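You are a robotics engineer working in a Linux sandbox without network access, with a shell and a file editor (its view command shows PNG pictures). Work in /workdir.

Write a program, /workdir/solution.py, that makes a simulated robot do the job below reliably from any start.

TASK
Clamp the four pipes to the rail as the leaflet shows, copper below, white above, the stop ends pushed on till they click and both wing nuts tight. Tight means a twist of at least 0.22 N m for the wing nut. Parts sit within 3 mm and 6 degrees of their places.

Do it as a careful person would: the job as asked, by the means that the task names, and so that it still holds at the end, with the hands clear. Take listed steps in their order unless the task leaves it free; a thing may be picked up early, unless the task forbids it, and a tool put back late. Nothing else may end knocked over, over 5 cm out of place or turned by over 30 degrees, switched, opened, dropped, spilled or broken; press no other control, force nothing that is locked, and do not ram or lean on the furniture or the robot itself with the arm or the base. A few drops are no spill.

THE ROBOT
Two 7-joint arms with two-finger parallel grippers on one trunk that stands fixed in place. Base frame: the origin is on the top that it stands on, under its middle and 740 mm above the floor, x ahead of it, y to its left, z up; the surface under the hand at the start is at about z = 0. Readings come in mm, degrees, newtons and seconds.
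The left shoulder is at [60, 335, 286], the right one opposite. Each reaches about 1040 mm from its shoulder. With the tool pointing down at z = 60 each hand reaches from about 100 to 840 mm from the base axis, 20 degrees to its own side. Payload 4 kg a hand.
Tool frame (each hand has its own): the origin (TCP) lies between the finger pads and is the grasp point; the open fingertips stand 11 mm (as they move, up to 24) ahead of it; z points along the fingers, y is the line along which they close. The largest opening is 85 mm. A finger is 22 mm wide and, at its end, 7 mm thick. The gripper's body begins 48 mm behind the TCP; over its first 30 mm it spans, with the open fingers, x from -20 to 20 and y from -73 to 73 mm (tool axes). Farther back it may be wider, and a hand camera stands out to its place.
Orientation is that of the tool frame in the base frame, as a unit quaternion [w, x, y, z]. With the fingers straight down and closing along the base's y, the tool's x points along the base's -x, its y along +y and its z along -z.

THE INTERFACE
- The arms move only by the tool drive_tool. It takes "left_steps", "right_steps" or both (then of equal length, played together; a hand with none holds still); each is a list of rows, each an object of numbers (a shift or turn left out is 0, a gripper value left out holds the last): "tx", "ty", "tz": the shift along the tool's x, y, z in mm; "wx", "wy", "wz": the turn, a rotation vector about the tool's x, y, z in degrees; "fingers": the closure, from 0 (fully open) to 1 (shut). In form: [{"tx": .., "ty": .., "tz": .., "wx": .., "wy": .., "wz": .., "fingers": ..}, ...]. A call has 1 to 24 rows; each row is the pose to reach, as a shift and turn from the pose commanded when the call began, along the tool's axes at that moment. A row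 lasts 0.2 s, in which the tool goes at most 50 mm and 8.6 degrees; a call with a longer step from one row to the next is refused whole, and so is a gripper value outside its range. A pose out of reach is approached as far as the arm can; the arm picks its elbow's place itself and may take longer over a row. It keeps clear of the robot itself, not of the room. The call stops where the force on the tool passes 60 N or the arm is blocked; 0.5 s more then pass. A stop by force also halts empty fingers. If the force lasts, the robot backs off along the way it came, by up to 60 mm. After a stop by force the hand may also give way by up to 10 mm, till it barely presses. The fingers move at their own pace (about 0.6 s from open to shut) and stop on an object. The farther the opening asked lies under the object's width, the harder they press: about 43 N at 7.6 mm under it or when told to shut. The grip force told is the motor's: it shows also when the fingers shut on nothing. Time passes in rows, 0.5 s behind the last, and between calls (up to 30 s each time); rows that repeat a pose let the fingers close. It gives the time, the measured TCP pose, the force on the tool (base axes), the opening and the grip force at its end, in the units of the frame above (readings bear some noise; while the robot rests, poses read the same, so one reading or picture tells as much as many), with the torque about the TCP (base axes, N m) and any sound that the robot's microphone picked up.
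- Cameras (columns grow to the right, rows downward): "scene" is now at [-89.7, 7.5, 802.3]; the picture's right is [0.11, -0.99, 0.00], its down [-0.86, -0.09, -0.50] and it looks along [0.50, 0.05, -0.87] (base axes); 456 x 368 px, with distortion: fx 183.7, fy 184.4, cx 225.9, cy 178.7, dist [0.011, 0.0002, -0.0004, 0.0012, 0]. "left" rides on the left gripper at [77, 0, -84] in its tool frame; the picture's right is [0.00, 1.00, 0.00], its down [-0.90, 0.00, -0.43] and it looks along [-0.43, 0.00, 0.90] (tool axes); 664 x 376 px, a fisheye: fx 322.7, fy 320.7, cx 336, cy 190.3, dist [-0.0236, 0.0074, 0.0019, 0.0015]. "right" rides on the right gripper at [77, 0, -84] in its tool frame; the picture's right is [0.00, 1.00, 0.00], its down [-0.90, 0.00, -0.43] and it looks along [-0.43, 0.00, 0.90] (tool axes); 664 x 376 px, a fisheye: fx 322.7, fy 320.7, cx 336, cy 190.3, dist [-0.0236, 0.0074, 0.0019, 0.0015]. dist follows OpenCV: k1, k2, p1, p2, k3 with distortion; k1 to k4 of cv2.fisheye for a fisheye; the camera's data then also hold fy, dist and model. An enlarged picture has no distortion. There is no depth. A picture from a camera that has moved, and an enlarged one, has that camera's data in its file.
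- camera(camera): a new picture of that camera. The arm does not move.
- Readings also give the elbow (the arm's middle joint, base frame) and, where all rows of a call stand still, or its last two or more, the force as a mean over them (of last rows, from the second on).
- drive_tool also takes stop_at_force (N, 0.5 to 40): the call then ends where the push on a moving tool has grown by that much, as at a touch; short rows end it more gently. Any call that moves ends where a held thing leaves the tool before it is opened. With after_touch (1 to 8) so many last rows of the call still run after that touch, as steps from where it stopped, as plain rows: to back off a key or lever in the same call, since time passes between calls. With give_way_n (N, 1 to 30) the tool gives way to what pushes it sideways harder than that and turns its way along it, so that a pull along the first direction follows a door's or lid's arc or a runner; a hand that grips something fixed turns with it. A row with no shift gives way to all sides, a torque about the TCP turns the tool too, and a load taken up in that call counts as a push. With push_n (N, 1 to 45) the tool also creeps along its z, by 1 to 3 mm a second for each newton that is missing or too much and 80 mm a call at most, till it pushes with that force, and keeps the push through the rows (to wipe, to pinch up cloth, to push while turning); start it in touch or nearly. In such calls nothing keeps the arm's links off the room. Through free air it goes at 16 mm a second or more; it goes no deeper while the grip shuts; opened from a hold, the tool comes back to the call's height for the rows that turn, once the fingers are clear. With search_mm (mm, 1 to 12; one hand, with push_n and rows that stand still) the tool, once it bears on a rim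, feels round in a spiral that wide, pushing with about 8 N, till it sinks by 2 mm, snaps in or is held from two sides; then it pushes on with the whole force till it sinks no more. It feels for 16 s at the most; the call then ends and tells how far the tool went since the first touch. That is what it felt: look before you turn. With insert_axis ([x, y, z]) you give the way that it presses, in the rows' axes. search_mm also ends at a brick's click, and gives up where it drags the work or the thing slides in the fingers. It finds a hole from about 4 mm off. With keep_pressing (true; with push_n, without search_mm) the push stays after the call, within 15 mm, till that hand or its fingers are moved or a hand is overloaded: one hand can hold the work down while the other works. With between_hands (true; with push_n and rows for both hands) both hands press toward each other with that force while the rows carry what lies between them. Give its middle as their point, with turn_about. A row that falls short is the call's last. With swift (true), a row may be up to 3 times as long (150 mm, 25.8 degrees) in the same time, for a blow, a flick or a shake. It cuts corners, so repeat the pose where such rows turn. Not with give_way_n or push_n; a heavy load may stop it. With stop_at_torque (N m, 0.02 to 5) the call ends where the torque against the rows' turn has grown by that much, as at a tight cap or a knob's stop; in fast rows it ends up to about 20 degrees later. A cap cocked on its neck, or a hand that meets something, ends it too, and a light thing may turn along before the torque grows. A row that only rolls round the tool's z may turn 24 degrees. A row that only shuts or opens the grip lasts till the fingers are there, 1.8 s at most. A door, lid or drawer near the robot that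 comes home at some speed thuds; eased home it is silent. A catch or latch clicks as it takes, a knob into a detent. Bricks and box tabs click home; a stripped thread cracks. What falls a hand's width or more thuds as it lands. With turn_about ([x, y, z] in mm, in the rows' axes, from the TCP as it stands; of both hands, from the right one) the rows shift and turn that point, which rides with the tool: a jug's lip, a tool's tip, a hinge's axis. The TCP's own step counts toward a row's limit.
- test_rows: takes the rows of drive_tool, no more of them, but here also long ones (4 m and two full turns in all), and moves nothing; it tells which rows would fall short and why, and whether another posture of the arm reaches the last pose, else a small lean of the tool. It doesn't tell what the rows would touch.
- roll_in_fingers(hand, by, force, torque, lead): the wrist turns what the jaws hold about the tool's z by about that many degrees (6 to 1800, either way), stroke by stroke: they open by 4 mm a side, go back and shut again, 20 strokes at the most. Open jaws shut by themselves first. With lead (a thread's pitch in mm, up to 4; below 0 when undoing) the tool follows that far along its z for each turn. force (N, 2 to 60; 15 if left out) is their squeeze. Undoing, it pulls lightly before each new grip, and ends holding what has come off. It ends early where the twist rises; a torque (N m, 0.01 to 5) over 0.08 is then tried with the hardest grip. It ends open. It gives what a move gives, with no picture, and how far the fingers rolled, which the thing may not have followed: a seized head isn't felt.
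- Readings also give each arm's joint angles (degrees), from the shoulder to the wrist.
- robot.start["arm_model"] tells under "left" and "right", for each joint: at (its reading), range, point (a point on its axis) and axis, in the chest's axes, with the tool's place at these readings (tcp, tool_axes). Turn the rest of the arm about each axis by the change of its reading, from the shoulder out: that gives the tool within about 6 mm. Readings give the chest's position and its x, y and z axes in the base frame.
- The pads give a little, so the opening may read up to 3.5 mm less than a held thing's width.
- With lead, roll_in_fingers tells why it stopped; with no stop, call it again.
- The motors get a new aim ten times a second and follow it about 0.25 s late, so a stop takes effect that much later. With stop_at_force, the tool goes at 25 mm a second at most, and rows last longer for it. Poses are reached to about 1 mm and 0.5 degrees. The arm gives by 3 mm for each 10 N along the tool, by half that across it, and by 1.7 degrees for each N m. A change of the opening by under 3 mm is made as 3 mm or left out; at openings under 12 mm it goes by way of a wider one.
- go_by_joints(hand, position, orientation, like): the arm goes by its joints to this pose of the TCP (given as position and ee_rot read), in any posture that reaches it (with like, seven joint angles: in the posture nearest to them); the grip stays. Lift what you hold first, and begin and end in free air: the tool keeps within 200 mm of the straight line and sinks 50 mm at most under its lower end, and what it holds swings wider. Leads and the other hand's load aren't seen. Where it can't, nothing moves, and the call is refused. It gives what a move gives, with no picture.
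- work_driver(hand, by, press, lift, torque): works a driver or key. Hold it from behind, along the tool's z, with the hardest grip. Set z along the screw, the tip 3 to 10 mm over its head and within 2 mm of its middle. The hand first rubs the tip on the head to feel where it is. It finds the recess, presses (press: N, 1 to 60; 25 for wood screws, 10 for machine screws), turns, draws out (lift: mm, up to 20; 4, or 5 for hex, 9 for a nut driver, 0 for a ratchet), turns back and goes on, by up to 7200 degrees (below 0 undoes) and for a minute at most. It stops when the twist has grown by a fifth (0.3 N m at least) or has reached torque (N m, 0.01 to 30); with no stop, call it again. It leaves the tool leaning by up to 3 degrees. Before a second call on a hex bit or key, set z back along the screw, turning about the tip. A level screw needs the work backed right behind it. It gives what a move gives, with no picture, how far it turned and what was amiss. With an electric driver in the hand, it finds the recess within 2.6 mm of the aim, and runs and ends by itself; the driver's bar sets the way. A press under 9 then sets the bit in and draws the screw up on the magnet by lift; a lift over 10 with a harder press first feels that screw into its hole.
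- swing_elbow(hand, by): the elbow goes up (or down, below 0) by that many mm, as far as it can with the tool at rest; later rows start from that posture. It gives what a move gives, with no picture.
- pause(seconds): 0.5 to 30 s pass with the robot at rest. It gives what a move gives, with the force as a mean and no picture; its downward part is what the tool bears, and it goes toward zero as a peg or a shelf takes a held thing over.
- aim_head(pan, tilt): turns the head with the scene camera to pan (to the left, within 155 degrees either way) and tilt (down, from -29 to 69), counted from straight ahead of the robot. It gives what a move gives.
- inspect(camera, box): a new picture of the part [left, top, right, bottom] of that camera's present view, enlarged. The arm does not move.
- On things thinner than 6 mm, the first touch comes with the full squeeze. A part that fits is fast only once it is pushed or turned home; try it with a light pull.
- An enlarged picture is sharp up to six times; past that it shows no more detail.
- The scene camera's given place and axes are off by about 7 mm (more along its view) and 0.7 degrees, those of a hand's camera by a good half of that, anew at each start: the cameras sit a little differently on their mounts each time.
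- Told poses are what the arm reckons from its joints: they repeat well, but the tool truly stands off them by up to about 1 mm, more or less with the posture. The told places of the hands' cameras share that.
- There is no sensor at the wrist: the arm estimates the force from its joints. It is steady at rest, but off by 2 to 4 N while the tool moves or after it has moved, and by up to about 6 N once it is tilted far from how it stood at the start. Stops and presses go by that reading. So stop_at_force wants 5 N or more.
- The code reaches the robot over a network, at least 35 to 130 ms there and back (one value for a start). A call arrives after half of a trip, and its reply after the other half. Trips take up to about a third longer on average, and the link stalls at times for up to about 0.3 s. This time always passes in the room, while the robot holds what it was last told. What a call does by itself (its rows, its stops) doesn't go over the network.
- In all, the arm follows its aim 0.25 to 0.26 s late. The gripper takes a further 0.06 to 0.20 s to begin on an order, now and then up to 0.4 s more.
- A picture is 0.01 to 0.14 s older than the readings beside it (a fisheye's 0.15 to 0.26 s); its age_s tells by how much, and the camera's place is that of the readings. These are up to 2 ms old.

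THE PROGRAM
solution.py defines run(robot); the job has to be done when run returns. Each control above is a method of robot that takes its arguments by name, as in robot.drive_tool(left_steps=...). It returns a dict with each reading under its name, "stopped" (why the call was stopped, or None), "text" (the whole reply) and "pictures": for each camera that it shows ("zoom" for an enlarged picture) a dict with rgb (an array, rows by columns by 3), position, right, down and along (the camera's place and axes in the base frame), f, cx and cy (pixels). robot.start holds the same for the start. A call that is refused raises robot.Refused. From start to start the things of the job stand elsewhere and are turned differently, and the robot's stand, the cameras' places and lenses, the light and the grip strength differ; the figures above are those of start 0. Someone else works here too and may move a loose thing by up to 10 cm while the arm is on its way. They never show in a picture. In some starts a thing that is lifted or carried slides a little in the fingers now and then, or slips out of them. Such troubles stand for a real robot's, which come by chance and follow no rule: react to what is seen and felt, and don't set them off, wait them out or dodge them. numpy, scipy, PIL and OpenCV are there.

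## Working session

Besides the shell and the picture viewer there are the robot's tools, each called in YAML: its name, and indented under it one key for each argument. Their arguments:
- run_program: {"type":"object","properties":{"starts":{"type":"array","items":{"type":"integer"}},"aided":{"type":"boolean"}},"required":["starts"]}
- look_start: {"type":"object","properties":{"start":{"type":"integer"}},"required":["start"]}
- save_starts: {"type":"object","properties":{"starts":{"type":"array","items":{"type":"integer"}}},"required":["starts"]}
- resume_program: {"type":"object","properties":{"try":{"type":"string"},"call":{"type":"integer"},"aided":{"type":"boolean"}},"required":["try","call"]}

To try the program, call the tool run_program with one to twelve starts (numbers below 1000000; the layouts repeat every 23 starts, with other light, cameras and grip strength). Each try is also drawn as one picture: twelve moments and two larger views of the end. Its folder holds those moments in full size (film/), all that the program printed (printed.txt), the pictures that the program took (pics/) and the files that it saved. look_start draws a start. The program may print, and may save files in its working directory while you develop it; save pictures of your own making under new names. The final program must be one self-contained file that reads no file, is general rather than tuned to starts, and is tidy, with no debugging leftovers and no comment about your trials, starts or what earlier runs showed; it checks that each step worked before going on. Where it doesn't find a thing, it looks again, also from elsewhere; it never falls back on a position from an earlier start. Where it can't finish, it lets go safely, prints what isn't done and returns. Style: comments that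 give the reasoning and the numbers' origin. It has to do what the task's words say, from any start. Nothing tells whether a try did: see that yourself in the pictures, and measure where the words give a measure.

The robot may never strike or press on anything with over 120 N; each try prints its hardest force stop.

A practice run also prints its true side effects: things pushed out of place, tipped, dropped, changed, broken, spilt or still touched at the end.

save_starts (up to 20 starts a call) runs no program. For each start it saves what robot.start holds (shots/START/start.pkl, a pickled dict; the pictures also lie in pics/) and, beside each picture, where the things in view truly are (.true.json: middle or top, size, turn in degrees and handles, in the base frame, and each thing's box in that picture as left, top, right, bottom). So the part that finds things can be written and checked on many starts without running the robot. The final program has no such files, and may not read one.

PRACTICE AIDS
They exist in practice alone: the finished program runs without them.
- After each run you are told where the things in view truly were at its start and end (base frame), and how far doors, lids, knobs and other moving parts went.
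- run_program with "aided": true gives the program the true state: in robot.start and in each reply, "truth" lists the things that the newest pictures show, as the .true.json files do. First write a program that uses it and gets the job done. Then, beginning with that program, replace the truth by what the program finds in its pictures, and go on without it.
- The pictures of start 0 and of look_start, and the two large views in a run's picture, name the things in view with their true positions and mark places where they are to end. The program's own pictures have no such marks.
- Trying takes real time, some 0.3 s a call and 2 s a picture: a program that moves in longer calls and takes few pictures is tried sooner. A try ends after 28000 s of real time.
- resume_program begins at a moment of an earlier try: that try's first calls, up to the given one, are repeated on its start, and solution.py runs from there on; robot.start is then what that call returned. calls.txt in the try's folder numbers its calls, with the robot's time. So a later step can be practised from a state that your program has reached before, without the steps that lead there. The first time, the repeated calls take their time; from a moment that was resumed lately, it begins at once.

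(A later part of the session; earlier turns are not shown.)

```bash
cd /workdir && sed -n 1,300p src/i_steps.py
```

```text
    # ---- taking and leaving parts

    def look_about(self, arm, point):
        """Bring the list of loose parts up to date round a point."""
        bearing = arm.bearing(point)
        lookouts = [arm.lookout(point * (1, 1, 0), bearing + roll, pitch, 330)
                    for roll in range(60, 301, 60) for pitch in (-20, 0, 20)]
        with contextlib.suppress(OutOfReach):
            self.go_to_any(arm, lookouts)
        self.table.note(self.view(arm.look(), arm.fingers))

    def look_for_stray(self, kind, point):
        """Look from all round a point for a part that has fallen onto something."""
        arm, sightings = min(self.arms, key=lambda arm: gap(arm.aim, shift(*point))[0]), []
        point = np.r_[point[:2], 40]
        for roll in (60, 180, 300, 120, 240):
            with contextlib.suppress(OutOfReach):
                if len(sightings) < 3:
                    yaw = arm.bearing(point) + roll
                    self.go_to_any(arm, [arm.lookout(point, yaw, pitch, 320) for pitch in (0, 12)])
                    picture = arm.look_at(Body(Model([post(FALL, 0, 1)]), shift(*point)), 30)
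                    things = self.table.things() + [(arm.fingers, "dark")]
                    sightings.append(Sighting(picture, kind, self.table.top, things))
                    keep_sighting(kind, point, picture, self.table.things() + [(arm.fingers, "dark")])
        part = find_stray(kind, sightings, point) if len(sightings) > 1 else None
        if part:
            self.table.loose = [other for other in self.table.loose
                                if other.trust > CERTAIN or not part.overlaps(other)] + [part]

    def recover(self, kind):
        """Search for as long as a part of this kind is missing: where it went astray, all over the
        table, and on the rail."""
        self.searches += len(self.table.missing([kind]))
        if self.searches > MOST_SEARCHES:
            raise Hopeless(f"no {kind.name} is in sight and within reach")
        if self.table.missing([kind]) and kind in self.mishaps:
            self.look_for_stray(kind, self.mishaps[kind])
        self.search([FIRST_LOOKS] + MORE_LOOKS, [kind])
        if self.table.missing([kind]):
            self.look_for_stray(kind, self.table.rail[:3, 3])

    def examine(self, arm, part):
        """Measure a part from close by. If it isn't as expected, see what is there instead."""
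        picture, screens = arm.look_at(part.body, 15), [arm.fingers] + ROBOT_BODIES
        fit = best_fit(picture, part.kind, [part.pose] + part.guesses, screens, 8)
        if fit.support < 0.75 and part.kind in SMALL:
            guesses = [pose(part.pose[:3, 3] * (1, 1, 0), Z * yaw) @ rest
                       for rest in part.kind.rests for yaw in (0, 30, 60)]
            fit = best_fit(picture, part.kind, [fit.pose] + guesses, screens, 15)
        log("examine", part.kind.name, fit.support, twist(inverse(part.pose) @ fit.pose), fit=fit)
        if fit.support > 0.6:
            part.pose, part.trust, part.guesses = fit.pose, 1.0, []
            return True
        self.table.loose.remove(part)
        self.look_about(arm, part.pose[:3, 3])
        # If it seems from afar to be just there again, it doesn't lie flat, or it is something else.
        doubles = [other for other in self.table.loose if other.kind is part.kind and other.trust < 1
                   and gap(other.pose, part.pose)[0] < 12]
        self.table.loose = [other for other in self.table.loose if other not in doubles]
        if part.trust > SURE and self.table.missing([part.kind]):
            self.look_for_stray(part.kind, part.pose[:3, 3])
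        return False

    def approach(self, plan):
        """Go to where the part is seen well: over the grasp, or for a pipe higher up and crosswise."""
        arm, place = plan.arm, plan.part.pose
        try:
            if plan.part.kind.model is PIPE_MODEL:
                self.go_to_any(arm, [arm.lookout(place[:3, 3], heading(place[:3, 0]) + turn, pitch, 250)
                                     for turn in (-90, 90) for pitch in (-15, 10)])
            else:
                self.travel(arm, raised(plan.grasp, HOVER), then=[plan.grasp])
        except OutOfReach:
            self.planner.barred.append((arm, plan.grasp))
            return False
        return True

    def take(self, plan, goal, fitters):
        """Measure a plan's part, plan again, and pick it up. Returns the new plan if the part is ready to
        be fitted; one that had to be tipped or moved is set down again."""
        arm, part = plan.arm, plan.part
        if part.stray or self.approach(plan) and self.examine(arm, part):
            plan = self.planner.choose([part], goal, fitters)
            if plan and plan.arm is arm and self.pick(plan):
                if plan.placement is not None:
                    return plan
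                self.set_down(arm, plan.last_pitch, goal, fitters)
        return None

    def fetch(self, kind, goal, fitters):
        """Take a part in a grasp that suits its place."""
        for _ in range(16):
            plan = self.planner.choose([part for part in self.table.loose if part.kind is kind], goal, fitters)
            if plan is None:
                self.table.loose = [part for part in self.table.loose if part.kind is not kind]
                self.planner.barred = []
                self.recover(kind)
            elif plan := self.take(plan, goal, fitters):
                return plan
        raise Setback(f"no {kind.name} could be got ready")

    def clear_workspace(self):
        """Move away the loose parts that lie too near the rail, while they can still be got at."""
        for _ in range(8):
            for part in self.table.loose:
                goal = next((goal for kind, goal in STEPS[len(self.table.fitted):] if kind is part.kind), None)
                plan = goal is not None and self.planner.must_move(part, goal) and self.planner.choose([part], goal, ())
                if plan and (part.stray or len(self.table.fitted) >= 2):    # the lowest clamps are in nobody's way
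                    log("clear", part.kind.name, (inverse(self.table.rail) @ part.pose)[:3, 3])
                    self.take(plan, goal, ())
                    break
            else:
                return

    def pick(self, plan):
        arm, part = plan.arm, plan.part
        log("pick", arm.side, part.kind.name, plan.cost, plan.grasp[:3, 3], np.array(yaw_and_pitch(plan.grasp)), plan.opening, plan.placement is not None)
        self.handled, hover = part.kind, raised(plan.grasp, HOVER)
        try:
            self.travel(arm, hover, then=[plan.grasp, raised(plan.grasp, 70)], opening=plan.opening)
        except OutOfReach:
            self.planner.barred.append((arm, plan.grasp))
            return False
        arm.move([raised(plan.grasp, 55)])
        if is_shallow(plan):
            # The fingertips find what it lies on, and rise by a little more than they sink as they close.
            sinking = lowest(plan.grasp, plan.opening) - lowest(plan.grasp, plan.width)
            short = arm.feel(raised(plan.grasp, -sinking - 0.5), beyond=3, force=5)
            arm.move([at_height(arm.aim, arm.pose[2, 3] + sinking + 0.3)])
        else:
            short = arm.feel(plan.grasp, force=8)
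        log("  short", short, arm.read("wrist_force"))
        self.table.loose.remove(part)
        self.planner.barred.append((arm, plan.grasp))   # if it fails, the next try is to differ
        if short > 2.5:
            raise Setback(f"the {arm.side} hand met something on its way to the {part.kind.name}")
        if part.kind is NUT:    # fingers that snap shut may flick it away
            arm.grip(plan.width - 3)
        arm.close_on(plan.width)
        self.planner.barred.pop()
        arm.load, arm.pitch = Part(part.kind, plan.hold), yaw_and_pitch(plan.grasp)[1]
        arm.rise()
        return True

    def check_load(self, arm):
        """Measure how the part sits in the hand. It can only slide and turn in the plane of the pads."""
        load = arm.load
        picture = arm.look_at(Body(load.kind.model, arm.pose @ load.pose), 15)
        tool = picture.told @ inverse(arm.mount)
        body, about = Body(load.kind.model, tool @ load.pose), tool @ shift(z=12)
        along = FIXED if body.model is PIPE_MODEL else 6    # a pipe's ends are out of sight
        # The search also goes a little sideways, by as much as the camera's calibration may be off.
        trials = grid(span(along, along / 4) if along > 1 else [0], span(1.6, 0.8), span(6, 1.5), [0], span(12, 3), [0])
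        fits = [Fit(picture, *body, about, [along / 2, 1, 3, FIXED, 5, FIXED], [arm.fingers], choice)
                for choice in (None, trials)]
        fit = fits[int(fits[1].support > fits[0].support + 0.03)]
        log("in hand", load.kind.name, fit.support, fit.change, arm.opening, fit=fit)
        if fit.support < 0.4:
            raise Setback(f"the {load.kind.name} has shifted in the {arm.side} hand")
        change, sight = fit.change * (1, 0, 1, 0, 1, 0), unit((load.pose - arm.mount)[:3, 3] * (1, 0, 1))
        # Only its size tells how far the part is from the camera, and that is good to about 2 percent.
        if abs(change[:3] @ sight) < 2.5:
            change[:3] -= sight * (change[:3] @ sight)
        load.pose = inverse(tool) @ fit.placed(change)

    def set_down(self, arm, pitch, goal=None, fitters=()):
        """Put the load on a free spot of the table."""
        for _ in range(4):
            plan = self.planner.parking(arm, pitch, goal, fitters)
            if plan is None:
                break
            log("set down", plan.cost, plan.part.pose[:3, 3], np.array(yaw_and_pitch(plan.grasp)))
            try:
                self.travel(arm, raised(plan.grasp, HOVER), then=[plan.grasp])
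            except OutOfReach:
                self.planner.barred.append((arm, plan.grasp))
                continue
            try:
                self.check_load(arm)
                doubt = 8
            except Setback:
                doubt = 40
            target = plan.grasp @ plan.hold @ inverse(arm.load.pose)
            target = raised(target, max(-lowest(target, arm.width), 0))
            arm.move([raised(target, 50)])
            short = arm.feel(target, beyond=5, force=5)
            log("  short", short, arm.read("wrist_force"))
            if short < doubt:
                self.table.loose.append(plan.part)
                arm.leave(plan.opening)
                return
            arm.move([raised(target, HOVER)])
            self.table.note(self.view(arm.look(), arm.fingers))
            self.planner.barred.append((arm, plan.grasp))
        raise Setback("there is no room to set a part down")

    # ---- fitting parts

    def bring(self, plan, place):
        """Carry the load to over its place, and return the tool's pose that puts it there."""
        arm = plan.arm
        target = place @ inverse(arm.load.pose)
        try:
            self.travel(arm, raised(target, self.under_studs(arm, place) + 22), then=[target])
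        except OutOfReach:
            self.planner.barred.append((arm, target))
            raise
        self.check_load(arm)
        return place @ inverse(arm.load.pose)

    def under_studs(self, arm, place):
        """How far the load's bottom is below the studs' tips, once it is in its place."""
        return arm.rail[2, 3] + STUD_TOP - apply(place, arm.load.kind.model.points)[:, 2].min()

    def place_of(self, plan):
        """Where the load is to be, as the arm reckons it. A pipe or stop end keeps its roll."""
        return plan.arm.rail @ plan.placement

    def seat(self, arm, target):
        """Lower the load till it bears, and leave it. That has to be at the right height, but for
        the few millimetres that it may have slid in the fingers."""
        short = arm.feel(target, beyond=4)
        log("  seat", short, arm.read("wrist_force"))
        if not -3.5 < short < 7.5:
            raise Setback(f"the {arm.load.kind.name} came to rest {short:.0f} mm off its height")
        arm.leave(room(target, arm.width, self.table.assembly(arm.rail), (12, 8))[1])

    def thread(self, plan):
        """Put a clamp or a cover over its stud. If it lands on the stud's tip, try round about."""
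        arm, place = plan.arm, self.place_of(plan)
        self.bring(plan, place)
        height = self.under_studs(arm, place)
        for nudge in NUDGES:
            target = shift(*nudge) @ place @ inverse(arm.load.pose)
            arm.move([raised(target, height + 6)])
            short = arm.feel(raised(target, height - 6), slow=10)
            log("  entry", nudge, short, arm.read("wrist_force"))
            if short < 2:
                # Fingertips that reach past a cover meet the clamp below; it drops the rest of the way.
                floor = arm.rail[2, 3] + STUD_TOP - height
                return self.seat(arm, raised(target, max(floor - lowest(target, arm.width), 0)))
            arm.move([raised(arm.aim, 8)])
            self.check_load(arm)
        raise Setback(f"the {arm.load.kind.name} doesn't go over the stud")

    def lay(self, plan):
        """Lay a pipe in its grooves. If it is tilted a little, they right it as it is let go."""
        target = self.bring(plan, self.place_of(plan))
        plan.arm.move([raised(target, 25)])
        self.seat(plan.arm, target)

    def regrip(self, arm, grasp, kind, alone=True, margin=10):
        """Grip a part that is on the rail."""
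        width = kind.widths[1]
        self.travel(arm, raised(grasp, HOVER), then=[grasp], alone=alone, opening=width + margin)
        arm.move([raised(grasp, 40)])
        if arm.feel(grasp, force=8) > 2.5:
            raise Setback(f"the {arm.side} hand met something on its way to the {kind.name}")
        arm.close_on(width)

    def hold(self, pipe, alone):
        """Grip a pipe in the clamps. 30 mm off its middle and leaning by 8 degrees, the hand is
        clear of both the nearer stud and the hand at the stop end."""
        grasp = self.holder.rail @ pipe.pose @ tool_pose((-30, 0, 0), 0, 8) @ shift(z=PIPE_RADIUS - 1.5 - tip(22))
        self.regrip(self.holder, grasp, pipe.kind, alone)

    def release(self, pipe, grasp):
        """Slide a held pipe along its grooves to its place, and let go."""
        self.holder.move([shift(*-pipe.pose[0, 3] * self.holder.rail[:3, 0]) @ grasp] * 2)
        pipe.pose[0, 3] = 0
        self.holder.leave(32)

    def pipe_for(self, goal):
        return next(part for part in self.table.fitted if part.kind.model is PIPE_MODEL
                    and np.allclose(part.pose[1:3, 3], goal[1:3, 3]))

    def push_on(self, plan):
        """Bring a stop end's mouth over its pipe, which the other hand holds, and push it home."""
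        arm, pipe = plan.arm, self.pipe_for(plan.placement)
        # Its mouth begins 5 mm before the pipe's end, and it goes on by 22 mm.
        place = arm.rail @ shift(pipe.pose[0, 3] + 27) @ plan.placement
        self.bring(plan, place)
        self.hold(pipe, alone=False)
        for nudge in NUDGES:
            self.check_load(arm)
            start = shift(*arm.rail[:3, 1:3] @ nudge) @ place @ inverse(arm.load.pose)
            if gap(arm.aim, start)[0] > 40:
                arm.move([raised(start, 40)])
                if arm.feel(start, force=8) > 2:
                    raise Setback("something is in the stop end's way")
            arm.move([start])
            short = arm.feel(shift(*-11 * arm.rail[:3, 0]) @ start, slow=11)
            log("  mouth", nudge, short, arm.read("wrist_force"))
            if short < 3:
                return self.push_home(pipe)
            arm.move([start])
        raise Setback("the stop end doesn't go over the pipe")

    def push_home(self, pipe):
        """Push till the click; push fits take up to 45 N. The arms give by about 5 mm and a degree
```

```bash
cd /workdir && sed -n 300,560p src/i_steps.py
```

```text
        """Push till the click; push fits take up to 45 N. The arms give by about 5 mm and a degree
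        for 10 N, so each step also makes up for what they have given."""
        arm, holder, way = self.pusher, self.holder, -self.pusher.rail[:3, 0]
        # A wrist joint bears 9 N m, or 30 N at the fingers. With the elbow aside, two of them share the load.
        arm.swing_elbow(-70)
        goals, grasp, arm.load = {hand: hand.pose for hand in self.arms}, holder.aim, None
        for _ in range(24):
            goals[arm] = shift(*way * (way @ (arm.pose - goals[arm])[:3, 3] + 4)) @ goals[arm]
            reply = self.drive_both({hand: blend(hand.pose, goal, 0.75) @ inverse(hand.pose) @ hand.aim
                                     for hand, goal in goals.items()})
            push, self.fast = -way @ arm.read("wrist_force"), "snap" in str(reply.get("heard"))
            log("  push", way @ (arm.pose - holder.pose)[:3, 3], push, way @ holder.read("wrist_force"), twist(inverse(goals[arm]) @ arm.pose), twist(inverse(goals[holder]) @ holder.pose), reply.get("heard"), reply["stopped"])
            if self.fast or push > 50 or reply["stopped"] or arm.opening < 20:
                break
        self.fast |= "snap" in str(self.drive_both({hand: hand.pose for hand in self.arms}).get("heard"))
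        arm.leave(38)
        self.release(pipe, grasp)
        if not self.fast:
            raise Setback("the stop end didn't click")

    def drive_both(self, goals):
        steps = {f"{arm.side}_steps": [arm.row(goal)] * 2 for arm, goal in goals.items()}
        reply = self.arms[0].call("drive_tool", **steps)
        for arm, goal in goals.items():
            arm.aim = arm.pose if reply["stopped"] else goal
        return reply

    def turn(self, arm, axis, angle, lead=0.0, step=22.0, **options):
        """Turn the hand clockwise about an upright axis, following a thread. Returns the angle turned."""
        turned, about = 0.0, shift(*axis)
        for size in np.diff(np.linspace(0, angle, int(abs(angle) / min(170, 22 * step)) + 2)):
            def after(part):
                return shift(z=-lead * part / 360) @ about @ spin(Z, -part) @ inverse(about) @ arm.aim

            rows = [arm.row(after(part)) for part in np.linspace(0, size, int(abs(size) / step) + 2)[1:]]
            reply = arm.call("drive_tool", **{f"{arm.side}_steps": rows + rows[-1:]}, **options)
            size -= wrap(heading(arm.pose[:3, 0]) - heading(after(size)[:3, 0])) if reply["stopped"] else 0
            arm.aim, turned = after(size), turned + size
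            if reply["stopped"]:
                break
            if arm.leeway < 50:     # the elbow takes a share of the turn, and sinks
                arm.lift_elbow(25)
        arm.mind_load()
        return turned

    def screw_on(self, plan):
        """Start a wing nut on its stud, and then turn it down."""
        arm, place = plan.arm, self.place_of(plan)
        seated = self.bring(plan, place)[2, 3]
        meeting = seated + self.under_studs(arm, place)     # the hand's height as the nut meets the stud
        for nudge in NUDGES[:7]:
            axis = place[:2, 3] + nudge
            arm.move([shift(*(axis - (arm.aim @ arm.load.pose)[:2, 3])) @ at_height(arm.aim, meeting + 8)])
            self.turn(arm, axis, arm.roll - 330)
            short = arm.feel(at_height(arm.aim, meeting), slow=5, beyond=4, force=5)
            arm.drive([at_height(arm.aim, arm.pose[2, 3] - 1.2)])
            log("  touch", nudge, short, arm.pose[2, 3], arm.read("wrist_force"))
            self.turn(arm, axis, 300, LEAD)
            # A nut that has taken the thread holds the hand back from rising.
            height = arm.pose[2, 3]
            arm.drive([at_height(arm.aim, height + 3)])
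            log("  pull", height, arm.pose[2, 3], arm.read("wrist_force"), arm.read("moment"))
            if arm.pose[2, 3] < height + 1.3:
                arm.load = None
                arm.drive([at_height(arm.aim, height)])
                # A touch is good to about a millimetre; beyond that, the nut has slid in the fingers.
                return self.tighten(arm, axis, seated + short - np.clip(short, -1.5, 1))
        raise Setback("the wing nut doesn't take the thread")

    def tighten(self, arm, axis, seated):
        """Turn a nut in strokes of half a turn till it is tight; the hand is then at the height `seated`."""
        idle = [0]      # what the twist reads while the nut runs free
        while arm.aim[2, 3] > seated - 3:
            if arm.roll < 168:
                arm.grip(56)    # the wings span 42 mm
                self.turn(arm, axis, -180)
                arm.close_on(NUT.widths[1])
            stroke, near = min(arm.roll - 12, 180), arm.aim[2, 3] < seated + 2
            stroke -= self.turn(arm, axis, stroke, LEAD, 9 if near else 22, stop_at_torque=0.5)
            log("  stroke", stroke, arm.roll, arm.pose[2, 3] - seated, arm.aim[2, 3] - seated, arm.opening, arm.read("wrist_force"), arm.read("moment"), arm.read("elbow").round())
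            twists = [arm.read("moment")[2]]
            idle += twists if stroke < 1 and arm.aim[2, 3] > seated + 0.7 else []
            while stroke > 1:
                stroke -= self.turn(arm, axis, min(4, stroke), LEAD)
                twists.append(arm.read("moment")[2])
                log("    ", stroke, arm.read("moment"), np.mean(idle))
                if np.mean(twists[-2:]) - np.mean(idle) > TIGHT:
                    if arm.aim[2, 3] > seated + 2.5:
                        raise Setback("the wing nut is stuck above its seat")
                    self.fast = True
                    return arm.leave(56)
        raise Setback("the wing nut doesn't get tight")

    # ---- checking and mending

    def overlook(self):
        """Bring either hand to where its camera sees the whole rail, and return its arm."""
        for arm in (self.nearest, self.other(self.nearest)):
            point, yaw = apply(arm.rail, (0, 0, 40)), heading(arm.rail[:3, 0])
            with contextlib.suppress(OutOfReach):
                self.go_to_any(arm, [arm.lookout(point, yaw + turn, pitch, 300)
                                     for turn in (-90, 90) for pitch in (0, -15)])
                return arm
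        raise Hopeless("neither hand can get over the rail")

    def review(self, kind, goal):
        """See how a part sits on the rail, measured in one picture with the rail itself, and add it to the
        fitted parts if it is there. From above, heights are hard to see; they are felt as a part is put on."""
        arm = self.overlook()
        picture = arm.look_at(Body(RAIL.model, arm.rail), 60)
        rail = Fit(picture, RAIL.model, arm.rail, arm.rail, [1.5, 1.5, 0.5, FIXED, FIXED, 0.3],
                   self.table.assembly(arm.rail)[1:] + [arm.fingers, Body(kind.model, arm.rail @ goal)]).pose

        def measure(part):
            places, screens = [rail @ part.pose], self.table.assembly(rail, part) + [arm.fingers]
            if part.kind is NUT:    # it may stand at any height and turn of its thread
                places = [places[0] @ spin(Z, yaw) for yaw in range(0, 180, 15)]
                slack, trials = [0.7, 0.7, 6, FIXED, FIXED, 10], grid([0], [0], range(0, 9, 2), [0], [0], span(6, 3))
            elif part.kind.is_round:
                slack, trials = [15, 1, FIXED, FIXED, FIXED, 0.3], grid(span(30, 1), [0], [0], [0], [0], [0])
            else:
                slack, trials = [1, 1, 0.3, 0.3, 0.3, 10], grid([0], [0], [0], [0], [0], span(20, 2))
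            fit = max((Fit(picture, part.kind.model, place, pose(place[:3, 3], rail[:3, :3]), slack, screens, trials)
                       for place in places), key=lambda fit: fit.support)
            # The part below may have much the same outline, but not the same colour.
            colours = sort_colours(picture, picture.project(apply(fit.pose, part.kind.model.core))[None])
            log("review", part.kind.name, fit.support, colours[part.kind.colours[0]].mean(), fit.change, fit=fit)
            if fit.support < (0.3 if part.kind is NUT else 0.4) or colours[part.kind.colours[0]].mean() < 0.4:
                return False
            seen = inverse(rail) @ fit.pose
            part.pose = shift(seen[0, 3] - part.pose[0, 3]) @ part.pose if part.kind.is_round else seen
            return True

        part = Part(kind, goal)
        if measure(part):
            self.table.fitted.append(part)
        if kind is STOP_END:
            measure(self.pipe_for(goal))
        return part if part in self.table.fitted else None

    def in_place(self, part, goal):
        """Within half of what the task allows. A bare pipe is centred anyway after its stop end is on."""
        if part.kind.is_round:
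            return abs(self.pipe_for(goal).pose[0, 3]) < (1.5 if part.kind is STOP_END else 5)
        return gap(part.pose, goal)[1] < 3

    def straighten(self, part, goal):
        """Slide a pipe to the middle. A clamp or a cover turns on its stud as the fingers close on it."""
        if part.kind.is_round:
            self.hold(self.pipe_for(goal), alone=True)
            return self.release(self.pipe_for(goal), self.holder.aim)
        self.table.fitted.remove(part)
        arm = self.nearest
        self.regrip(arm, self.grasp_on_rail(arm, part.kind, goal), part.kind, margin=20)
        arm.leave(part.kind.widths[1] + 10)

    def grasp_on_rail(self, arm, kind, place):
        grasps = [(cost, raised(level(arm.rail @ place) @ relative, 1))
                  for cost, relative, suits in plain_grasps(kind) if suits]
        return min(grasps, key=lambda pair: pair[0] + self.planner.strain(arm, pair[1])
                   + room(pair[1], kind.widths[1], self.table.assembly(arm.rail), (12,))[0])[1]

    def fasten(self, part, goal):
        """Go on with a nut or a stop end that is on, but not yet fast."""
        self.table.fitted.remove(part)
        arm = self.nearest if part.kind is NUT else self.pusher
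        grasp = self.grasp_on_rail(arm, part.kind, part.pose)
        if part.kind is NUT:
            self.regrip(arm, grasp, NUT, margin=38)
            self.tighten(arm, (arm.rail @ goal)[:2, 3], grasp[2, 3] + goal[2, 3] - part.pose[2, 3])
        else:
            self.travel(arm, raised(grasp, HOVER), then=[grasp], opening=38)
            self.hold(self.pipe_for(goal), alone=False)
            self.regrip(arm, grasp, STOP_END, alone=False)
            self.push_home(self.pipe_for(goal))

    def let_go(self):
        """After a setback, free the hands and lift them. A load is set down on a free spot,
        or failing that on whatever is below it."""
        for arm in sorted(self.arms, key=lambda arm: arm.load is not None):
            with contextlib.suppress(Setback):
                if not arm.load:
                    arm.grip(min(max(arm.opening, arm.width) + 10, WIDE_OPEN))
                arm.drive([raised(arm.aim, np.clip(HOVER + 90 - arm.aim[2, 3], 0, HOVER + 20))])
                if arm.load:
                    self.set_down(arm, arm.pitch)
            with contextlib.suppress(Setback):
                if arm.load:
                    arm.feel(at_height(arm.aim, 20))
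                    arm.leave(arm.width + 10)

    def regroup(self):
        """After a setback, see what has become of the place where it happened."""
        arm = min(self.arms, key=lambda arm: arm.aim[2, 3])
        spot = self.mishaps[self.handled] = arm.aim[:3, 3]
        self.let_go()
        self.look_about(arm, spot)

    def fit(self, kind, goal):
        """Carry out one step, and go on trying till it is seen to be done."""
        part, ways = None, {STOP_END: self.push_on, NUT: self.screw_on, COPPER: self.lay, WHITE: self.lay}
        for _ in range(10):
            try:
                if part is None:
                    self.fast = kind not in (STOP_END, NUT)
                    self.clear_workspace()
                    plan = self.fetch(kind, goal, [self.pusher] if kind is STOP_END else self.arms)
                    ways.get(kind, self.thread)(plan)
                elif self.fast:
                    self.straighten(part, goal)
                else:
                    self.fasten(part, goal)
            except Setback as setback:
                print(f"Setback: {setback}.")
                log("SETBACK", setback)
                self.regroup()
            if kind is NUT and self.fast:   # grey on a grey cover, it is better felt than seen
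                return self.table.fitted.append(Part(kind, goal))
            self.table.fitted = [other for other in self.table.fitted if other is not part]
            part = self.review(kind, goal)
            if part is None:
                self.recover(self.handled or kind)
            elif self.fast and self.in_place(part, goal):
                return
        raise Hopeless(f"the {kind.name} couldn't be fitted")

    @property
    def nearest(self):
        return min(self.arms, key=lambda arm: gap(arm.aim, self.table.rail)[0])

    @property
    def pusher(self):
        """The arm toward which the rail's arrow points."""
        return max(self.arms, key=lambda arm: arm.chain.shoulder @ self.table.rail[:3, 0])

    @property
    def holder(self):
        return self.other(self.pusher)


LEAD = 1.25     # of the studs' M8 thread
TIGHT = 0.46    # N m; the 0.22 that is asked, and 2.5 times the noise in a mean of two readings
# Where to try next if a part misses its stud or pipe; the holes leave about a millimetre of play.
NUDGES = [np.zeros(2)] + [radius * np.array([np.cos(angle), np.sin(angle)])
                          for radius, count in ((1.3, 6), (2.6, 12)) for angle in np.arange(count) * 2 * np.pi / count]


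def run(robot):
    job, done = Job(robot), 0
    try:
        job.survey()
        for kind, goal in STEPS:
            job.fit(kind, goal)
            done += 1
    except (Setback, Hopeless, robot.Refused) as reason:
        print(f"Giving up: {reason}. Not fitted: {', '.join(kind.name for kind, _ in STEPS[done:])}.")
        job.let_go()
    for arm in job.arms:
        with contextlib.suppress(Setback):
            job.park(arm)
```

```bash
cd /workdir && cat src/g_plans.py; cat st.py leaf0.py dev.py build.sh x_log.py
```

```text
# ---------------------------------------------------------------------------- planning

# `hold` is the part's pose in the tool's frame. `placement` is its place in the rail's frame, or None
# if it is only to be set down elsewhere, with the hand at `last_pitch`.
Plan = namedtuple("Plan", "cost arm part grasp hold width placement last_pitch opening", defaults=[None])
PITCHES = (0, -15, 15, -30, 30)
PITCH_RANGE = (-60, 45)     # beyond it, the back of the hand or its camera meets the table


def tippings(kind):
    """Pairs of the hand's pitch as it takes a part, and the turn by which it then tips it. A nut rights
    itself from a tilt of up to 49 degrees, so the hand may leave the last 35 of a turn to it."""
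    return [(45, 90), (-45, -90)] + [(15, 90), (0, 90), (-15, -90), (45, 125), (-45, -125)] * (kind is NUT)


def same_way_up(first, second):
    return first[2, :3] @ second[2, :3] > 0.9


def placements(kind, place, goal):
    """The poses that count as the goal and that a part can be brought into without tipping it."""
    return [goal @ twin for twin in kind.twins if same_way_up(goal @ twin, place)]


def on_wings(kind, width):
    """Whether a grip is from one wing tip of a nut to the other."""
    return kind is NUT and width == NUT.widths[0]


def grasp_at(point, yaw, pitch, dip, width):
    """The tool's pose with the pads on a point, and their lowest corners `dip` below it.
    Leaning fingers reach further on; at 45 degrees these corners lie right under the point."""
    fingertips = tool_pose((pitch / 6.5, 0, PAD * abs(np.sin(np.radians(pitch))) - dip), 0, pitch)
    return pose(point, Z * yaw) @ fingertips @ shift(z=-tip(width))


def plain_grasps(kind):
    """Grasps across a part's width, in its level frame, each with a cost for being off the middle or
    shallow, and whether the part can be fitted in it. A stop end is pushed on with the camera over its
    mouth and the wrist not leaning toward the other hand; a nut is turned about the tool's axis."""
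    for facing, offset, pitch, dip in itertools.product((0, 180), kind.offsets, PITCHES, kind.dips):
        yield (abs(offset) / 25 + abs(pitch) / 15 + kind.dips[0] - dip,
               grasp_at(offset * X, facing, pitch, dip, kind.widths[1]),
               {STOP_END: facing == 0 and pitch <= 0, NUT: pitch == 0}.get(kind, True))


def lifting_grasps(kind, place):
    """Grasps just to move a part, however it lies, with their costs, holds, widths, and the part's breadth
    between the fingers. These close level, and so turn the part square to their pads."""
    for axis, width in kind.widths.items():
        for roll in range(0, 180 if kind.is_round and axis else 1, 15):
            part = place @ spin(X, roll)
            slope, across = abs(part[2, axis]), unit(part[:3, axis] * (1, 1, 0))
            if slope > (0.14 if kind.is_round else 0.72):
                continue
            square = pose(part[:3, 3], Rotation.align_vectors([across], [part[:3, axis]])[0].as_matrix() @ part[:3, :3])
            breadth = max(round(np.ptp(apply(part, kind.model.points) @ across)), width)
            tilt_cost = slope * (50 if on_wings(kind, width) else 5)
            for facing, offset, pitch, dip in itertools.product(
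                    (-90, 90), kind.offsets, range(-45, 46, 15), (8, 5, 1.5, 0)):
                # Leaning pads have to go deeper. Gripped near its lower end, a steep part would meet the palm.
                if abs(pitch) <= 10 * dip and offset * part[2, 0] > -12:
                    grasp = grasp_at(apply(part, offset * X), heading(across) + facing, pitch, dip, width)
                    cost = abs(offset) / 25 + abs(pitch) / 15 + (8 - dip) / 2 + tilt_cost
                    yield cost, grasp, inverse(grasp) @ square, width, breadth


def tipping_grasps(kind, place, moves):
    """Grasps of a part that lies the wrong way up, for some pairs of a pitch and a turn; with their costs,
    holds and widths, the hand's last pitch, and the part's pose afterward. The pads' corners stay inside
    the part's present bottom and the face that comes to lie below."""
    stands_round = kind.is_round and abs(place[2, 0]) > 0.7
    for roll, (axis, width), facing, (pitch, turn) in itertools.product(
            range(0, 180 if stands_round else 1, 30), kind.widths.items(), (-90, 90), moves):
        part, way = place @ spin(X, roll), np.sign(turn)
        frame = pose(part[:3, 3], Z * (heading(part[:3, axis]) + facing))
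        after, slope = frame @ spin(Y, turn) @ inverse(frame) @ part, abs(part[2, axis])
        if slope < 0.45 and any(placements(kind, after, rest) for rest in kind.rests):
            x, _, z = apply(inverse(frame) @ part, kind.model.points).T
            contact = apply(inverse(frame) @ part, WING_EDGE * on_wings(kind, width))[0]
            sin, cos = PAD * np.abs([np.sin(np.radians(pitch)), np.cos(np.radians(pitch))])
            ahead = way * min((way * x).max() - cos - 1.3, way * contact + abs(pitch) / 6.5)
            # A rolled nut creeps out from between level pads, so the hand rolls with it, though only by
            # so much that the lower finger still gets the low wing. A leaning pad's corner would miss that.
            lean = 0.6 * np.degrees(np.arcsin(part[2, axis])) * np.sign(part[:3, axis] @ frame[:3, 1])
            grasp = frame @ spin(X, lean) @ tool_pose((ahead, 0, 0), 0, pitch) @ shift(z=-tip(width))
            depth = max(part[2, 3] + z.min() + 0.6, part[2, 3] - 8.5 - sin) - lowest(grasp, width)
            grasp = shift(*frame[:3, :3] @ spin(X, lean)[:3, 2] * depth / np.cos(np.radians(lean))) @ grasp
            cost = abs(pitch - turn - np.clip(pitch - turn, *PITCH_RANGE)) / 15 + slope * abs(pitch)
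            yield cost, grasp, inverse(grasp) @ part, width, pitch - turn, after


def turns_needed(kind, place, goal, most=2):
    if placements(kind, place, goal):
        return 0
    grasps = tipping_grasps(kind, place, [move for move in tippings(kind) if abs(move[0]) == 45]) if most else ()
    return 1 + min((turns_needed(kind, after, goal, most - 1) for *_, after in grasps), default=np.inf)


def room(tool, width, bodies, margins=(20, 12, 8)):
    """What it costs to bring the open hand down to a pose, and the opening that suits it best."""
    options = []
    for margin in margins:
        points = Body(hand_model(width + margin), tool).points
        least = min(clearance(points + height * Z, bodies) for height in (0, 20, 50, HOVER))
        cost = (max(9 - least, 0) / 4) ** 2 + (margins[0] - margin) / 8
        options.append((cost if least > 2 else np.inf, width + margin))
        if least > 9:
            break
    return min(options)


def is_shallow(plan):
    """Whether the fingertips have to go right down to what the part lies on: for a cover, which is
    thin, and for a nut's wings, one of which may lie on the table."""
    height = lowest(plan.grasp, plan.width)
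    if plan.part.kind is COVER:
        return height > plan.part.pose[2, 3] - 3
    return on_wings(plan.part.kind, plan.width) and height < 1.5


def cheapest(candidates, complete):
    """The best of some plans whose costs can only grow when they are worked out in full."""
    best = None
    for candidate in sorted(candidates, key=lambda candidate: candidate.cost):
        if candidate.cost >= (best.cost if best else np.inf):
            break
        candidate = complete(candidate)
        if candidate.cost < (best.cost if best else np.inf):
            best = candidate
    return best


class Planner:
    """Chooses arms, grasps and places to set things down."""

    def __init__(self, table, arms):
        self.table, self.arms = table, arms
        self.barred = []    # pairs of an arm and a pose that it turned out not to reach

    def strain(self, arm, tool):
        if any(arm is other and np.less(gap(tool, place), (12, 10)).all() for other, place in self.barred):
            return np.inf
        return max(arm.chain.cost(tool), arm.chain.cost(raised(tool, HOVER)))

    def options(self, part, goal, fitters):
        """Ways to take a part: to fit it, to tip it toward the right way up, or to move it where it is handier."""
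        kind, turns = part.kind, 0 if part.stray else min(turns_needed(part.kind, part.pose, goal), 3)
        # Two turns are seldom needed, so first look at a part that may lie otherwise than it seemed.
        base = 6 * turns - 4 * (turns > 1 and bool(part.guesses)) + 12 * (part.trust < SURE)
        lifts = list(lifting_grasps(kind, part.pose))
        tips = list(tipping_grasps(kind, part.pose, tippings(kind))) if turns else []
        for arm in self.arms:
            def plan(cost, grasp, hold, width, placement, last_pitch, breadth=None):
                cost += base + self.strain(arm, grasp) + gap(arm.aim, grasp)[0] / 400
                return Plan(cost if lowest(grasp, width) > 0 else np.inf,
                            arm, part, grasp, hold, width, placement, last_pitch, breadth or width)

            for cost, relative, suits in plain_grasps(kind) if turns == 0 and not part.stray else ():
                grasp = level(part.pose) @ relative
                hold = inverse(grasp) @ part.pose
                for placement in placements(kind, part.pose, goal) if suits and arm in fitters else ():
                    target = arm.rail @ placement @ inverse(hold)
                    yield plan(cost + self.strain(arm, target), grasp, hold, kind.widths[1], placement, None)
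            for cost, grasp, hold, width, pitch, after in tips:
                if turns_needed(kind, after, goal, 1) < turns:
                    yield plan(cost + 0.5 * (arm not in fitters), grasp, hold, width, None, pitch)
            for cost, grasp, hold, width, breadth in lifts:
                yield plan(cost + 12 * (not part.stray), grasp, hold, width, None, yaw_and_pitch(grasp)[1], breadth)

    def choose(self, parts, goal, fitters):
        """The best plan for getting one of these parts to the goal, or None."""
        def complete(plan):
            bodies = self.table.bodies(plan.part, SURE)     # a doubtful find is left to the hand's sense of touch
            grasp = raised(plan.grasp, 4 * (is_shallow(plan) and plan.part.kind is COVER))
            cost, opening = room(grasp, plan.opening, bodies, (10,) if is_shallow(plan) else (20, 12, 8))
            if plan.placement is None and clearance(Body(finger_model(plan.width), grasp).points, bodies) < 1:
                cost = np.inf
            if plan.placement is not None and cost < np.inf:
                cost += room(self.table.rail @ plan.placement @ inverse(plan.hold), plan.width, bodies, (12, 8))[0]
            return plan._replace(cost=plan.cost + cost, opening=opening)

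        return cheapest([plan for part in parts for plan in self.options(part, goal, fitters)], complete)

    def must_move(self, part, goal):
        """Whether a part has fallen, is in the way, or will be shut in by the assembly as that grows."""
        bodies, plans = self.table.finished + ROBOT_BODIES, self.options(part, goal, ())
        doubt = 10 if part.kind in SMALL and part.trust < 1 else 1     # in the place of a part seen from afar
        return part.stray or clearance(part.body.points, [self.table.workspace]) < doubt or (
            gap(part.pose, self.table.rail)[0] < 280
            and not any(room(plan.grasp, plan.width, bodies)[0] < 2 for plan in plans if plan.cost < np.inf))

    def parking(self, arm, pitch, goal, fitters):
        """The best way for a hand at this pitch to set its load down, with the next grasp in mind."""
        kind, hold, bodies = arm.load.kind, arm.load.pose, self.table.bodies() + self.table.finished
        # However the part has turned between the pads, it is to lie square on the table, or in one of its rests.
        ups = np.vstack([np.eye(3), -np.eye(3)] + [(rest @ twin)[2, :3] for rest in kind.rests for twin in kind.twins])
        ups = ups @ (tool_pose((0, 0, 0), 0, pitch) @ hold)[:3, :3].T
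        pitch += np.degrees(np.arcsin(ups[ups[:, 2].argmax(), 0]))

        def on_table(pitch):
            turn = (tool_pose((0, 0, 0), 0, pitch) @ hold)[:3, :3]
            return pose(-Z * (kind.model.points @ turn[2]).min(), turn)

        lying, tool = on_table(pitch), on_table(np.clip(pitch, *PITCH_RANGE)) @ inverse(hold)
        candidates = []
        for (cost, spot), yaw in itertools.product(self.table.free_spots(arm.aim[:2, 3]), range(0, 360, 30)):
            place = pose([*spot, 0], Z * yaw)
            candidates.append(Plan(cost + self.strain(arm, place @ tool) + gap(arm.aim, place @ tool)[1] / 200, arm,
                                   Part(kind, place @ lying), place @ tool, hold, arm.width, None, pitch))

        def complete(plan):
            cost, opening = room(plan.grasp, plan.width, bodies, (16, 10))
            cramped = clearance(plan.part.body.points, bodies + [self.table.workspace]) < 10
            if cramped or not self.table.holds(plan.part):
                cost = np.inf
            if cost < np.inf and goal is not None:
                later = self.choose([plan.part], goal, fitters)
                cost += min(later.cost if later else np.inf, 30) / 2
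            return plan._replace(cost=plan.cost + cost, opening=opening)

        return cheapest(sorted(candidates, key=lambda plan: plan.cost)[:24], complete)


# offline job from a saved state: job=offline('035_start14',15)
exec(open('/workdir/dev.py').read())
_x=open('/workdir/x_log.py').read()
exec(_x[_x.index('KINDS='):_x.index('STATE=None')]); NCALL=[0]
class Fake:
    class Refused(Exception): pass
def offline(run,i):
    r=Fake(); r.start=pickle.load(open(f"/workdir/shots/{int(run.split('start')[1])%23}/start.pkl",'rb'))
    return restore(r,pickle.load(open(f'/workdir/runs/{run}/state_{i:02d}.pkl','rb')))
exec(open('/workdir/leaf_fit.py').read().split("if __name__")[0])
import sys
def first(run):
    lay=int(run.split('start')[1])%23
    r=Fake(); r.start=pickle.load(open(f"/workdir/shots/{lay}/start.pkl",'rb')); j=Job(r); rails=[]
    for f in shots(run):
        d=loadpic(f); p=Picture(d); a=j.arms['right' in f]; tool=p.told@inverse(a.mount)
        rails+=j.view(p,Body(finger_model(85),tool)).find([RAIL],j.table.top)
    j.table.rail=max(rails,key=lambda p:p.trust).pose
    return j
if __name__=='__main__':
  for run in sys.argv[1:]:
    j=first(run); j.table.find_leaflet(); T=j.table
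    print(run,twist(T.rail).round(),[ (b.pose[:3,3].round(),round(heading(b.pose[:3,0]))) for b in T.leaflet])
    im=np.dstack([T.top*80,T.bare*np.uint8(160),T.top*0]).astype(np.uint8)
    for b in T.leaflet:
        for q in to_cells(apply(b.pose,b.model.points)): cv2.circle(im,tuple(int(x) for x in q),1,(0,0,255),-1)
    cv2.imwrite('/tmp/leaf0.png',im)
import glob, json, pickle, sys, os
SRC=sorted(glob.glob('/workdir/src/*.py'))
open('/workdir/joined.py','w').write(''.join(open(f).read() for f in SRC)); exec(compile(open('/workdir/joined.py').read(),'/workdir/joined.py','exec'))
def log(*a,**k): pass
np.set_printoptions(precision=2,suppress=True,linewidth=150)
def loadpic(path):
    if path.endswith('.pkl'): return pickle.load(open(path,'rb'))
    d=json.load(open(path[:-4]+'.json')); d['rgb']=cv2.imread(path)[:,:,::-1].copy(); return d
def draw(fit,im=None,k=1):
    if im is None: im=cv2.resize(fit.picture.rgb[:,:,::-1],None,fx=k,fy=k,interpolation=cv2.INTER_CUBIC)
    w=getattr(fit,'weights',np.zeros(len(fit.points)))
    if len(w)!=len(fit.points): w=np.zeros(len(fit.points))
    for p,a in zip(fit.pixels(fit.change),w):
        q=((p+.5)*k-.5)*16
        cv2.circle(im,(int(q[0]),int(q[1])),16,(255,255,0) if a>.5 else (0,0,255),-1,cv2.LINE_AA,4)
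    return im
def sheet(ims,cols,path,size=None):
    if size: ims=[cv2.resize(i,None,fx=size/i.shape[1],fy=size/i.shape[1],interpolation=cv2.INTER_AREA) for i in ims]
    h=max(i.shape[0] for i in ims); w=max(i.shape[1] for i in ims)
    ims=[cv2.copyMakeBorder(i,0,h-i.shape[0],0,w-i.shape[1],0) for i in ims]
    while len(ims)%cols: ims.append(np.zeros_like(ims[0]))
    cv2.imwrite(path,np.vstack([np.hstack(ims[r:r+cols]) for r in range(0,len(ims),cols)]))

def loadfit(path):
    d=pickle.load(open(path,'rb')); p=Picture.__new__(Picture); vars(p).update(d['pic'],rgb=cv2.imdecode(d['png'],1),blurs={})
    M=lambda n: finger_model(n) if isinstance(n,int) else {k.name:k for k in [RAIL,*NEEDED]}[n].model
    return [p,M(d['model']),*d['rest'],[Body(M(n),q) for n,q in d['screens']],d['trials']]
#!/bin/sh
# build.sh [extra file appended]
cd /workdir; cat src/*.py $1 > solution.py; python -m py_compile solution.py && wc -l solution.py
import pickle, time, traceback
np.set_printoptions(precision=2,suppress=True,linewidth=200)
LIMIT=3600; VERBOSE=True; JOB=[None]; NCALL=[0]; T0=time.time()
def log(*a,fit=None):
    a=[str(x).replace("np.float32","").replace("np.float64","") if isinstance(x,list) else x for x in a]
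    j=JOB[0]
    if a[0]=='  leeway' and a[2]>35: return
    print(f"[{NCALL[0]} {j.arms[0].readings['time_s']:.0f}s]",*[round(float(x),2) if isinstance(x,(float,np.floating)) else x for x in a],flush=True)
    if fit is not None:
        im=fit.picture.rgb[:,:,::-1].copy(); w=getattr(fit,'weights',np.zeros(len(fit.points)))
        if len(w)!=len(fit.points): w=np.zeros(len(fit.points))
        for p,q in zip(fit.pixels(fit.change) if len(w) else [],w): cv2.circle(im,(int(p[0]*16),int(p[1]*16)),16,(255,255,0) if q>.5 else (0,0,255),-1,cv2.LINE_AA,4)
        keepfit(fit); cv2.imwrite(f"fit_{NCALL[0]:04d}.jpg",im)
_oi=Fit.__init__
def _ni(self,*a): self.args=a; _oi(self,*a)
Fit.__init__=_ni
def mname(m):
    for k in [RAIL,*NEEDED]:
        if k.model is m: return k.name
    for o in range(90):
        if finger_model(o) is m: return o
def keepfit(f):
    p,m,g,ab,sl,*r=f.args
    pickle.dump(dict(png=cv2.imencode('.png',p.rgb)[1],pic={k:v for k,v in vars(p).items() if k not in ('rgb','blurs')},model=mname(m),rest=(g,ab,sl),
       screens=[(mname(b[0]),b[1]) for b in (r[0] if r else []) if mname(b[0]) is not None],trials=r[1] if len(r)>1 else None),open(f'fit_{NCALL[0]:04d}.pkl','wb'))
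class Counted:
    def __init__(s,r): s.r=r; s.start=r.start; s.Refused=r.Refused
    def __getattr__(s,n):
        def f(**k):
            NCALL[0]+=1
            out=getattr(s.r,n)(**k)
            if out.get('time_s',0)>s.start['time_s']+LIMIT: raise Hopeless('TEST TIME LIMIT')
            if n!='test_rows' and (out.get('heard') or out.get('stopped') and 'stop_at' not in str(k.keys())): print('   !!',NCALL[0],n,out.get('heard'),out.get('stopped'))
            if n=='test_rows' and 'every row' not in out['text']: print('   ??',NCALL[0],out['text'][:170]) if 'debug' not in globals() else 0
            if n=='drive_tool' and VERBOSE and ('short' in out['text'] or 'reach' in out['text']): print('   ~~',NCALL[0],out['text'][:300].replace('\n',' '),out['left_joint angles'],out['right_joint angles'],out['right_elbow'],out['left_elbow'])
            if n!='test_rows' and JOB[0] and 'right_elbow' in out:
                a=JOB[0].arms[1]; t=pose(out['right_position'],Rotation.from_quat(np.roll(out['right_ee_rot'],-1)).as_matrix())
                lw=a.chain.leeway(np.array(out['right_elbow'])-a.chain.shoulder,apply(t,-310*Z)-a.chain.shoulder)
                if lw<22 and n!='inspect': print('   LW',NCALL[0],n,round(float(lw),1),np.round(out['right_elbow']),(a.chain.shoulder+a.chain.elbow(t)[0]).round())
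            return out
        return f
KINDS={k.name:k for k in NEEDED}
def save(job,i):
    T=job.table; pk=lambda ps:[(p.kind.name,p.pose,p.trust,p.guesses) for p in ps]
    pickle.dump(dict(i=i,call=NCALL[0],bare=np.packbits(T.bare),top=np.packbits(T.top),rail=T.rail,leaflet=[(b.model.solids[0].low,b.model.solids[0].high,b.pose) for b in T.leaflet],
      stands=[(b.model is RACK,b.pose) for b in T.stands],loose=pk(T.loose),fitted=pk(T.fitted),arms=[(a.correction,a.rail,a.mount,a.aim,None,{k:v for k,v in a.lens.items() if k!='rgb'}) for a in job.arms]),open(f'state_{i:02d}.pkl','wb'))
    print('SAVED',i,'call',NCALL[0],'cpu',round(time.process_time()),'wall',round(time.time()-T0))
def restore(robot,d):
    st=robot.start; st.setdefault('pictures',{})
    for side,a in zip(('left','right'),d['arms']): st['pictures'][side]=dict(a[5],rgb=np.zeros((376,664,3),np.uint8))
    job=Job(robot); T=job.table; sh=T.bare.shape; up=lambda ps:[Part(KINDS[n],p,t,g) for n,p,t,g in ps]
    T.bare=np.unpackbits(d['bare'])[:T.bare.size].reshape(sh)>0; T.top=np.unpackbits(d['top'])[:T.bare.size].reshape(sh); T.rail=d['rail']
    T.leaflet[:]=[Body(LEAFLET,level(p@spin(Y,50))@spin(Y,-61)) for l,h,p in d['leaflet']]; T.stands=[Body(RACK if r else BATTEN,p) for r,p in d['stands']]
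    T.loose,T.fitted=up(d['loose']),up(d['fitted'])
    for a,x in zip(job.arms,d['arms']): a.correction,a.rail,a.mount,a.aim=x[:4]
    NCALL[0]=d['call']
    return job
STATE=None
def run(robot):
    if "debug" in globals(): return debug(robot)
    robot=Counted(robot); first=0
    if STATE:
        import base64,zlib; d=pickle.loads(zlib.decompress(base64.b64decode(STATE))); JOB[0]=job=restore(robot,d); first=d['i']
    else:
        JOB[0]=job=Job(robot); job.survey()
        for a in job.arms: log('cal',twist(a.correction),twist(a.rail))
        for p in job.table.loose: log(' ',p.kind.name,p.pose[:3,3].round(),p.trust)
    for i,(kind,goal) in list(enumerate(STEPS))[first:]:
        save(job,i)
        try: job.fit(kind,goal)
        except (Setback,Hopeless) as e: traceback.print_exc(); print('SETBACK',e); return
    for a in job.arms:
        with contextlib.suppress(Setback): job.park(a)
    log('DONE')
def keep_sighting(kind,point,picture,things):
    out=[]
    for (m,p),c in things:
        out.append((mname(m) if mname(m) is not None else ('robot',[b.model for b in ROBOT_BODIES].index(m)) if m in [b.model for b in ROBOT_BODIES] else ('leaf',m.solids[0].low,m.solids[0].high),p,c))
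    pickle.dump(dict(kind=kind.name,point=point,png=cv2.imencode('.png',picture.rgb)[1],pic={k:v for k,v in vars(picture).items() if k not in ('rgb','blurs')},things=out),open(f'sight_{NCALL[0]:04d}.pkl','wb'))
    cv2.imwrite(f'sight_{NCALL[0]:04d}.jpg',picture.rgb[:,:,::-1])
```

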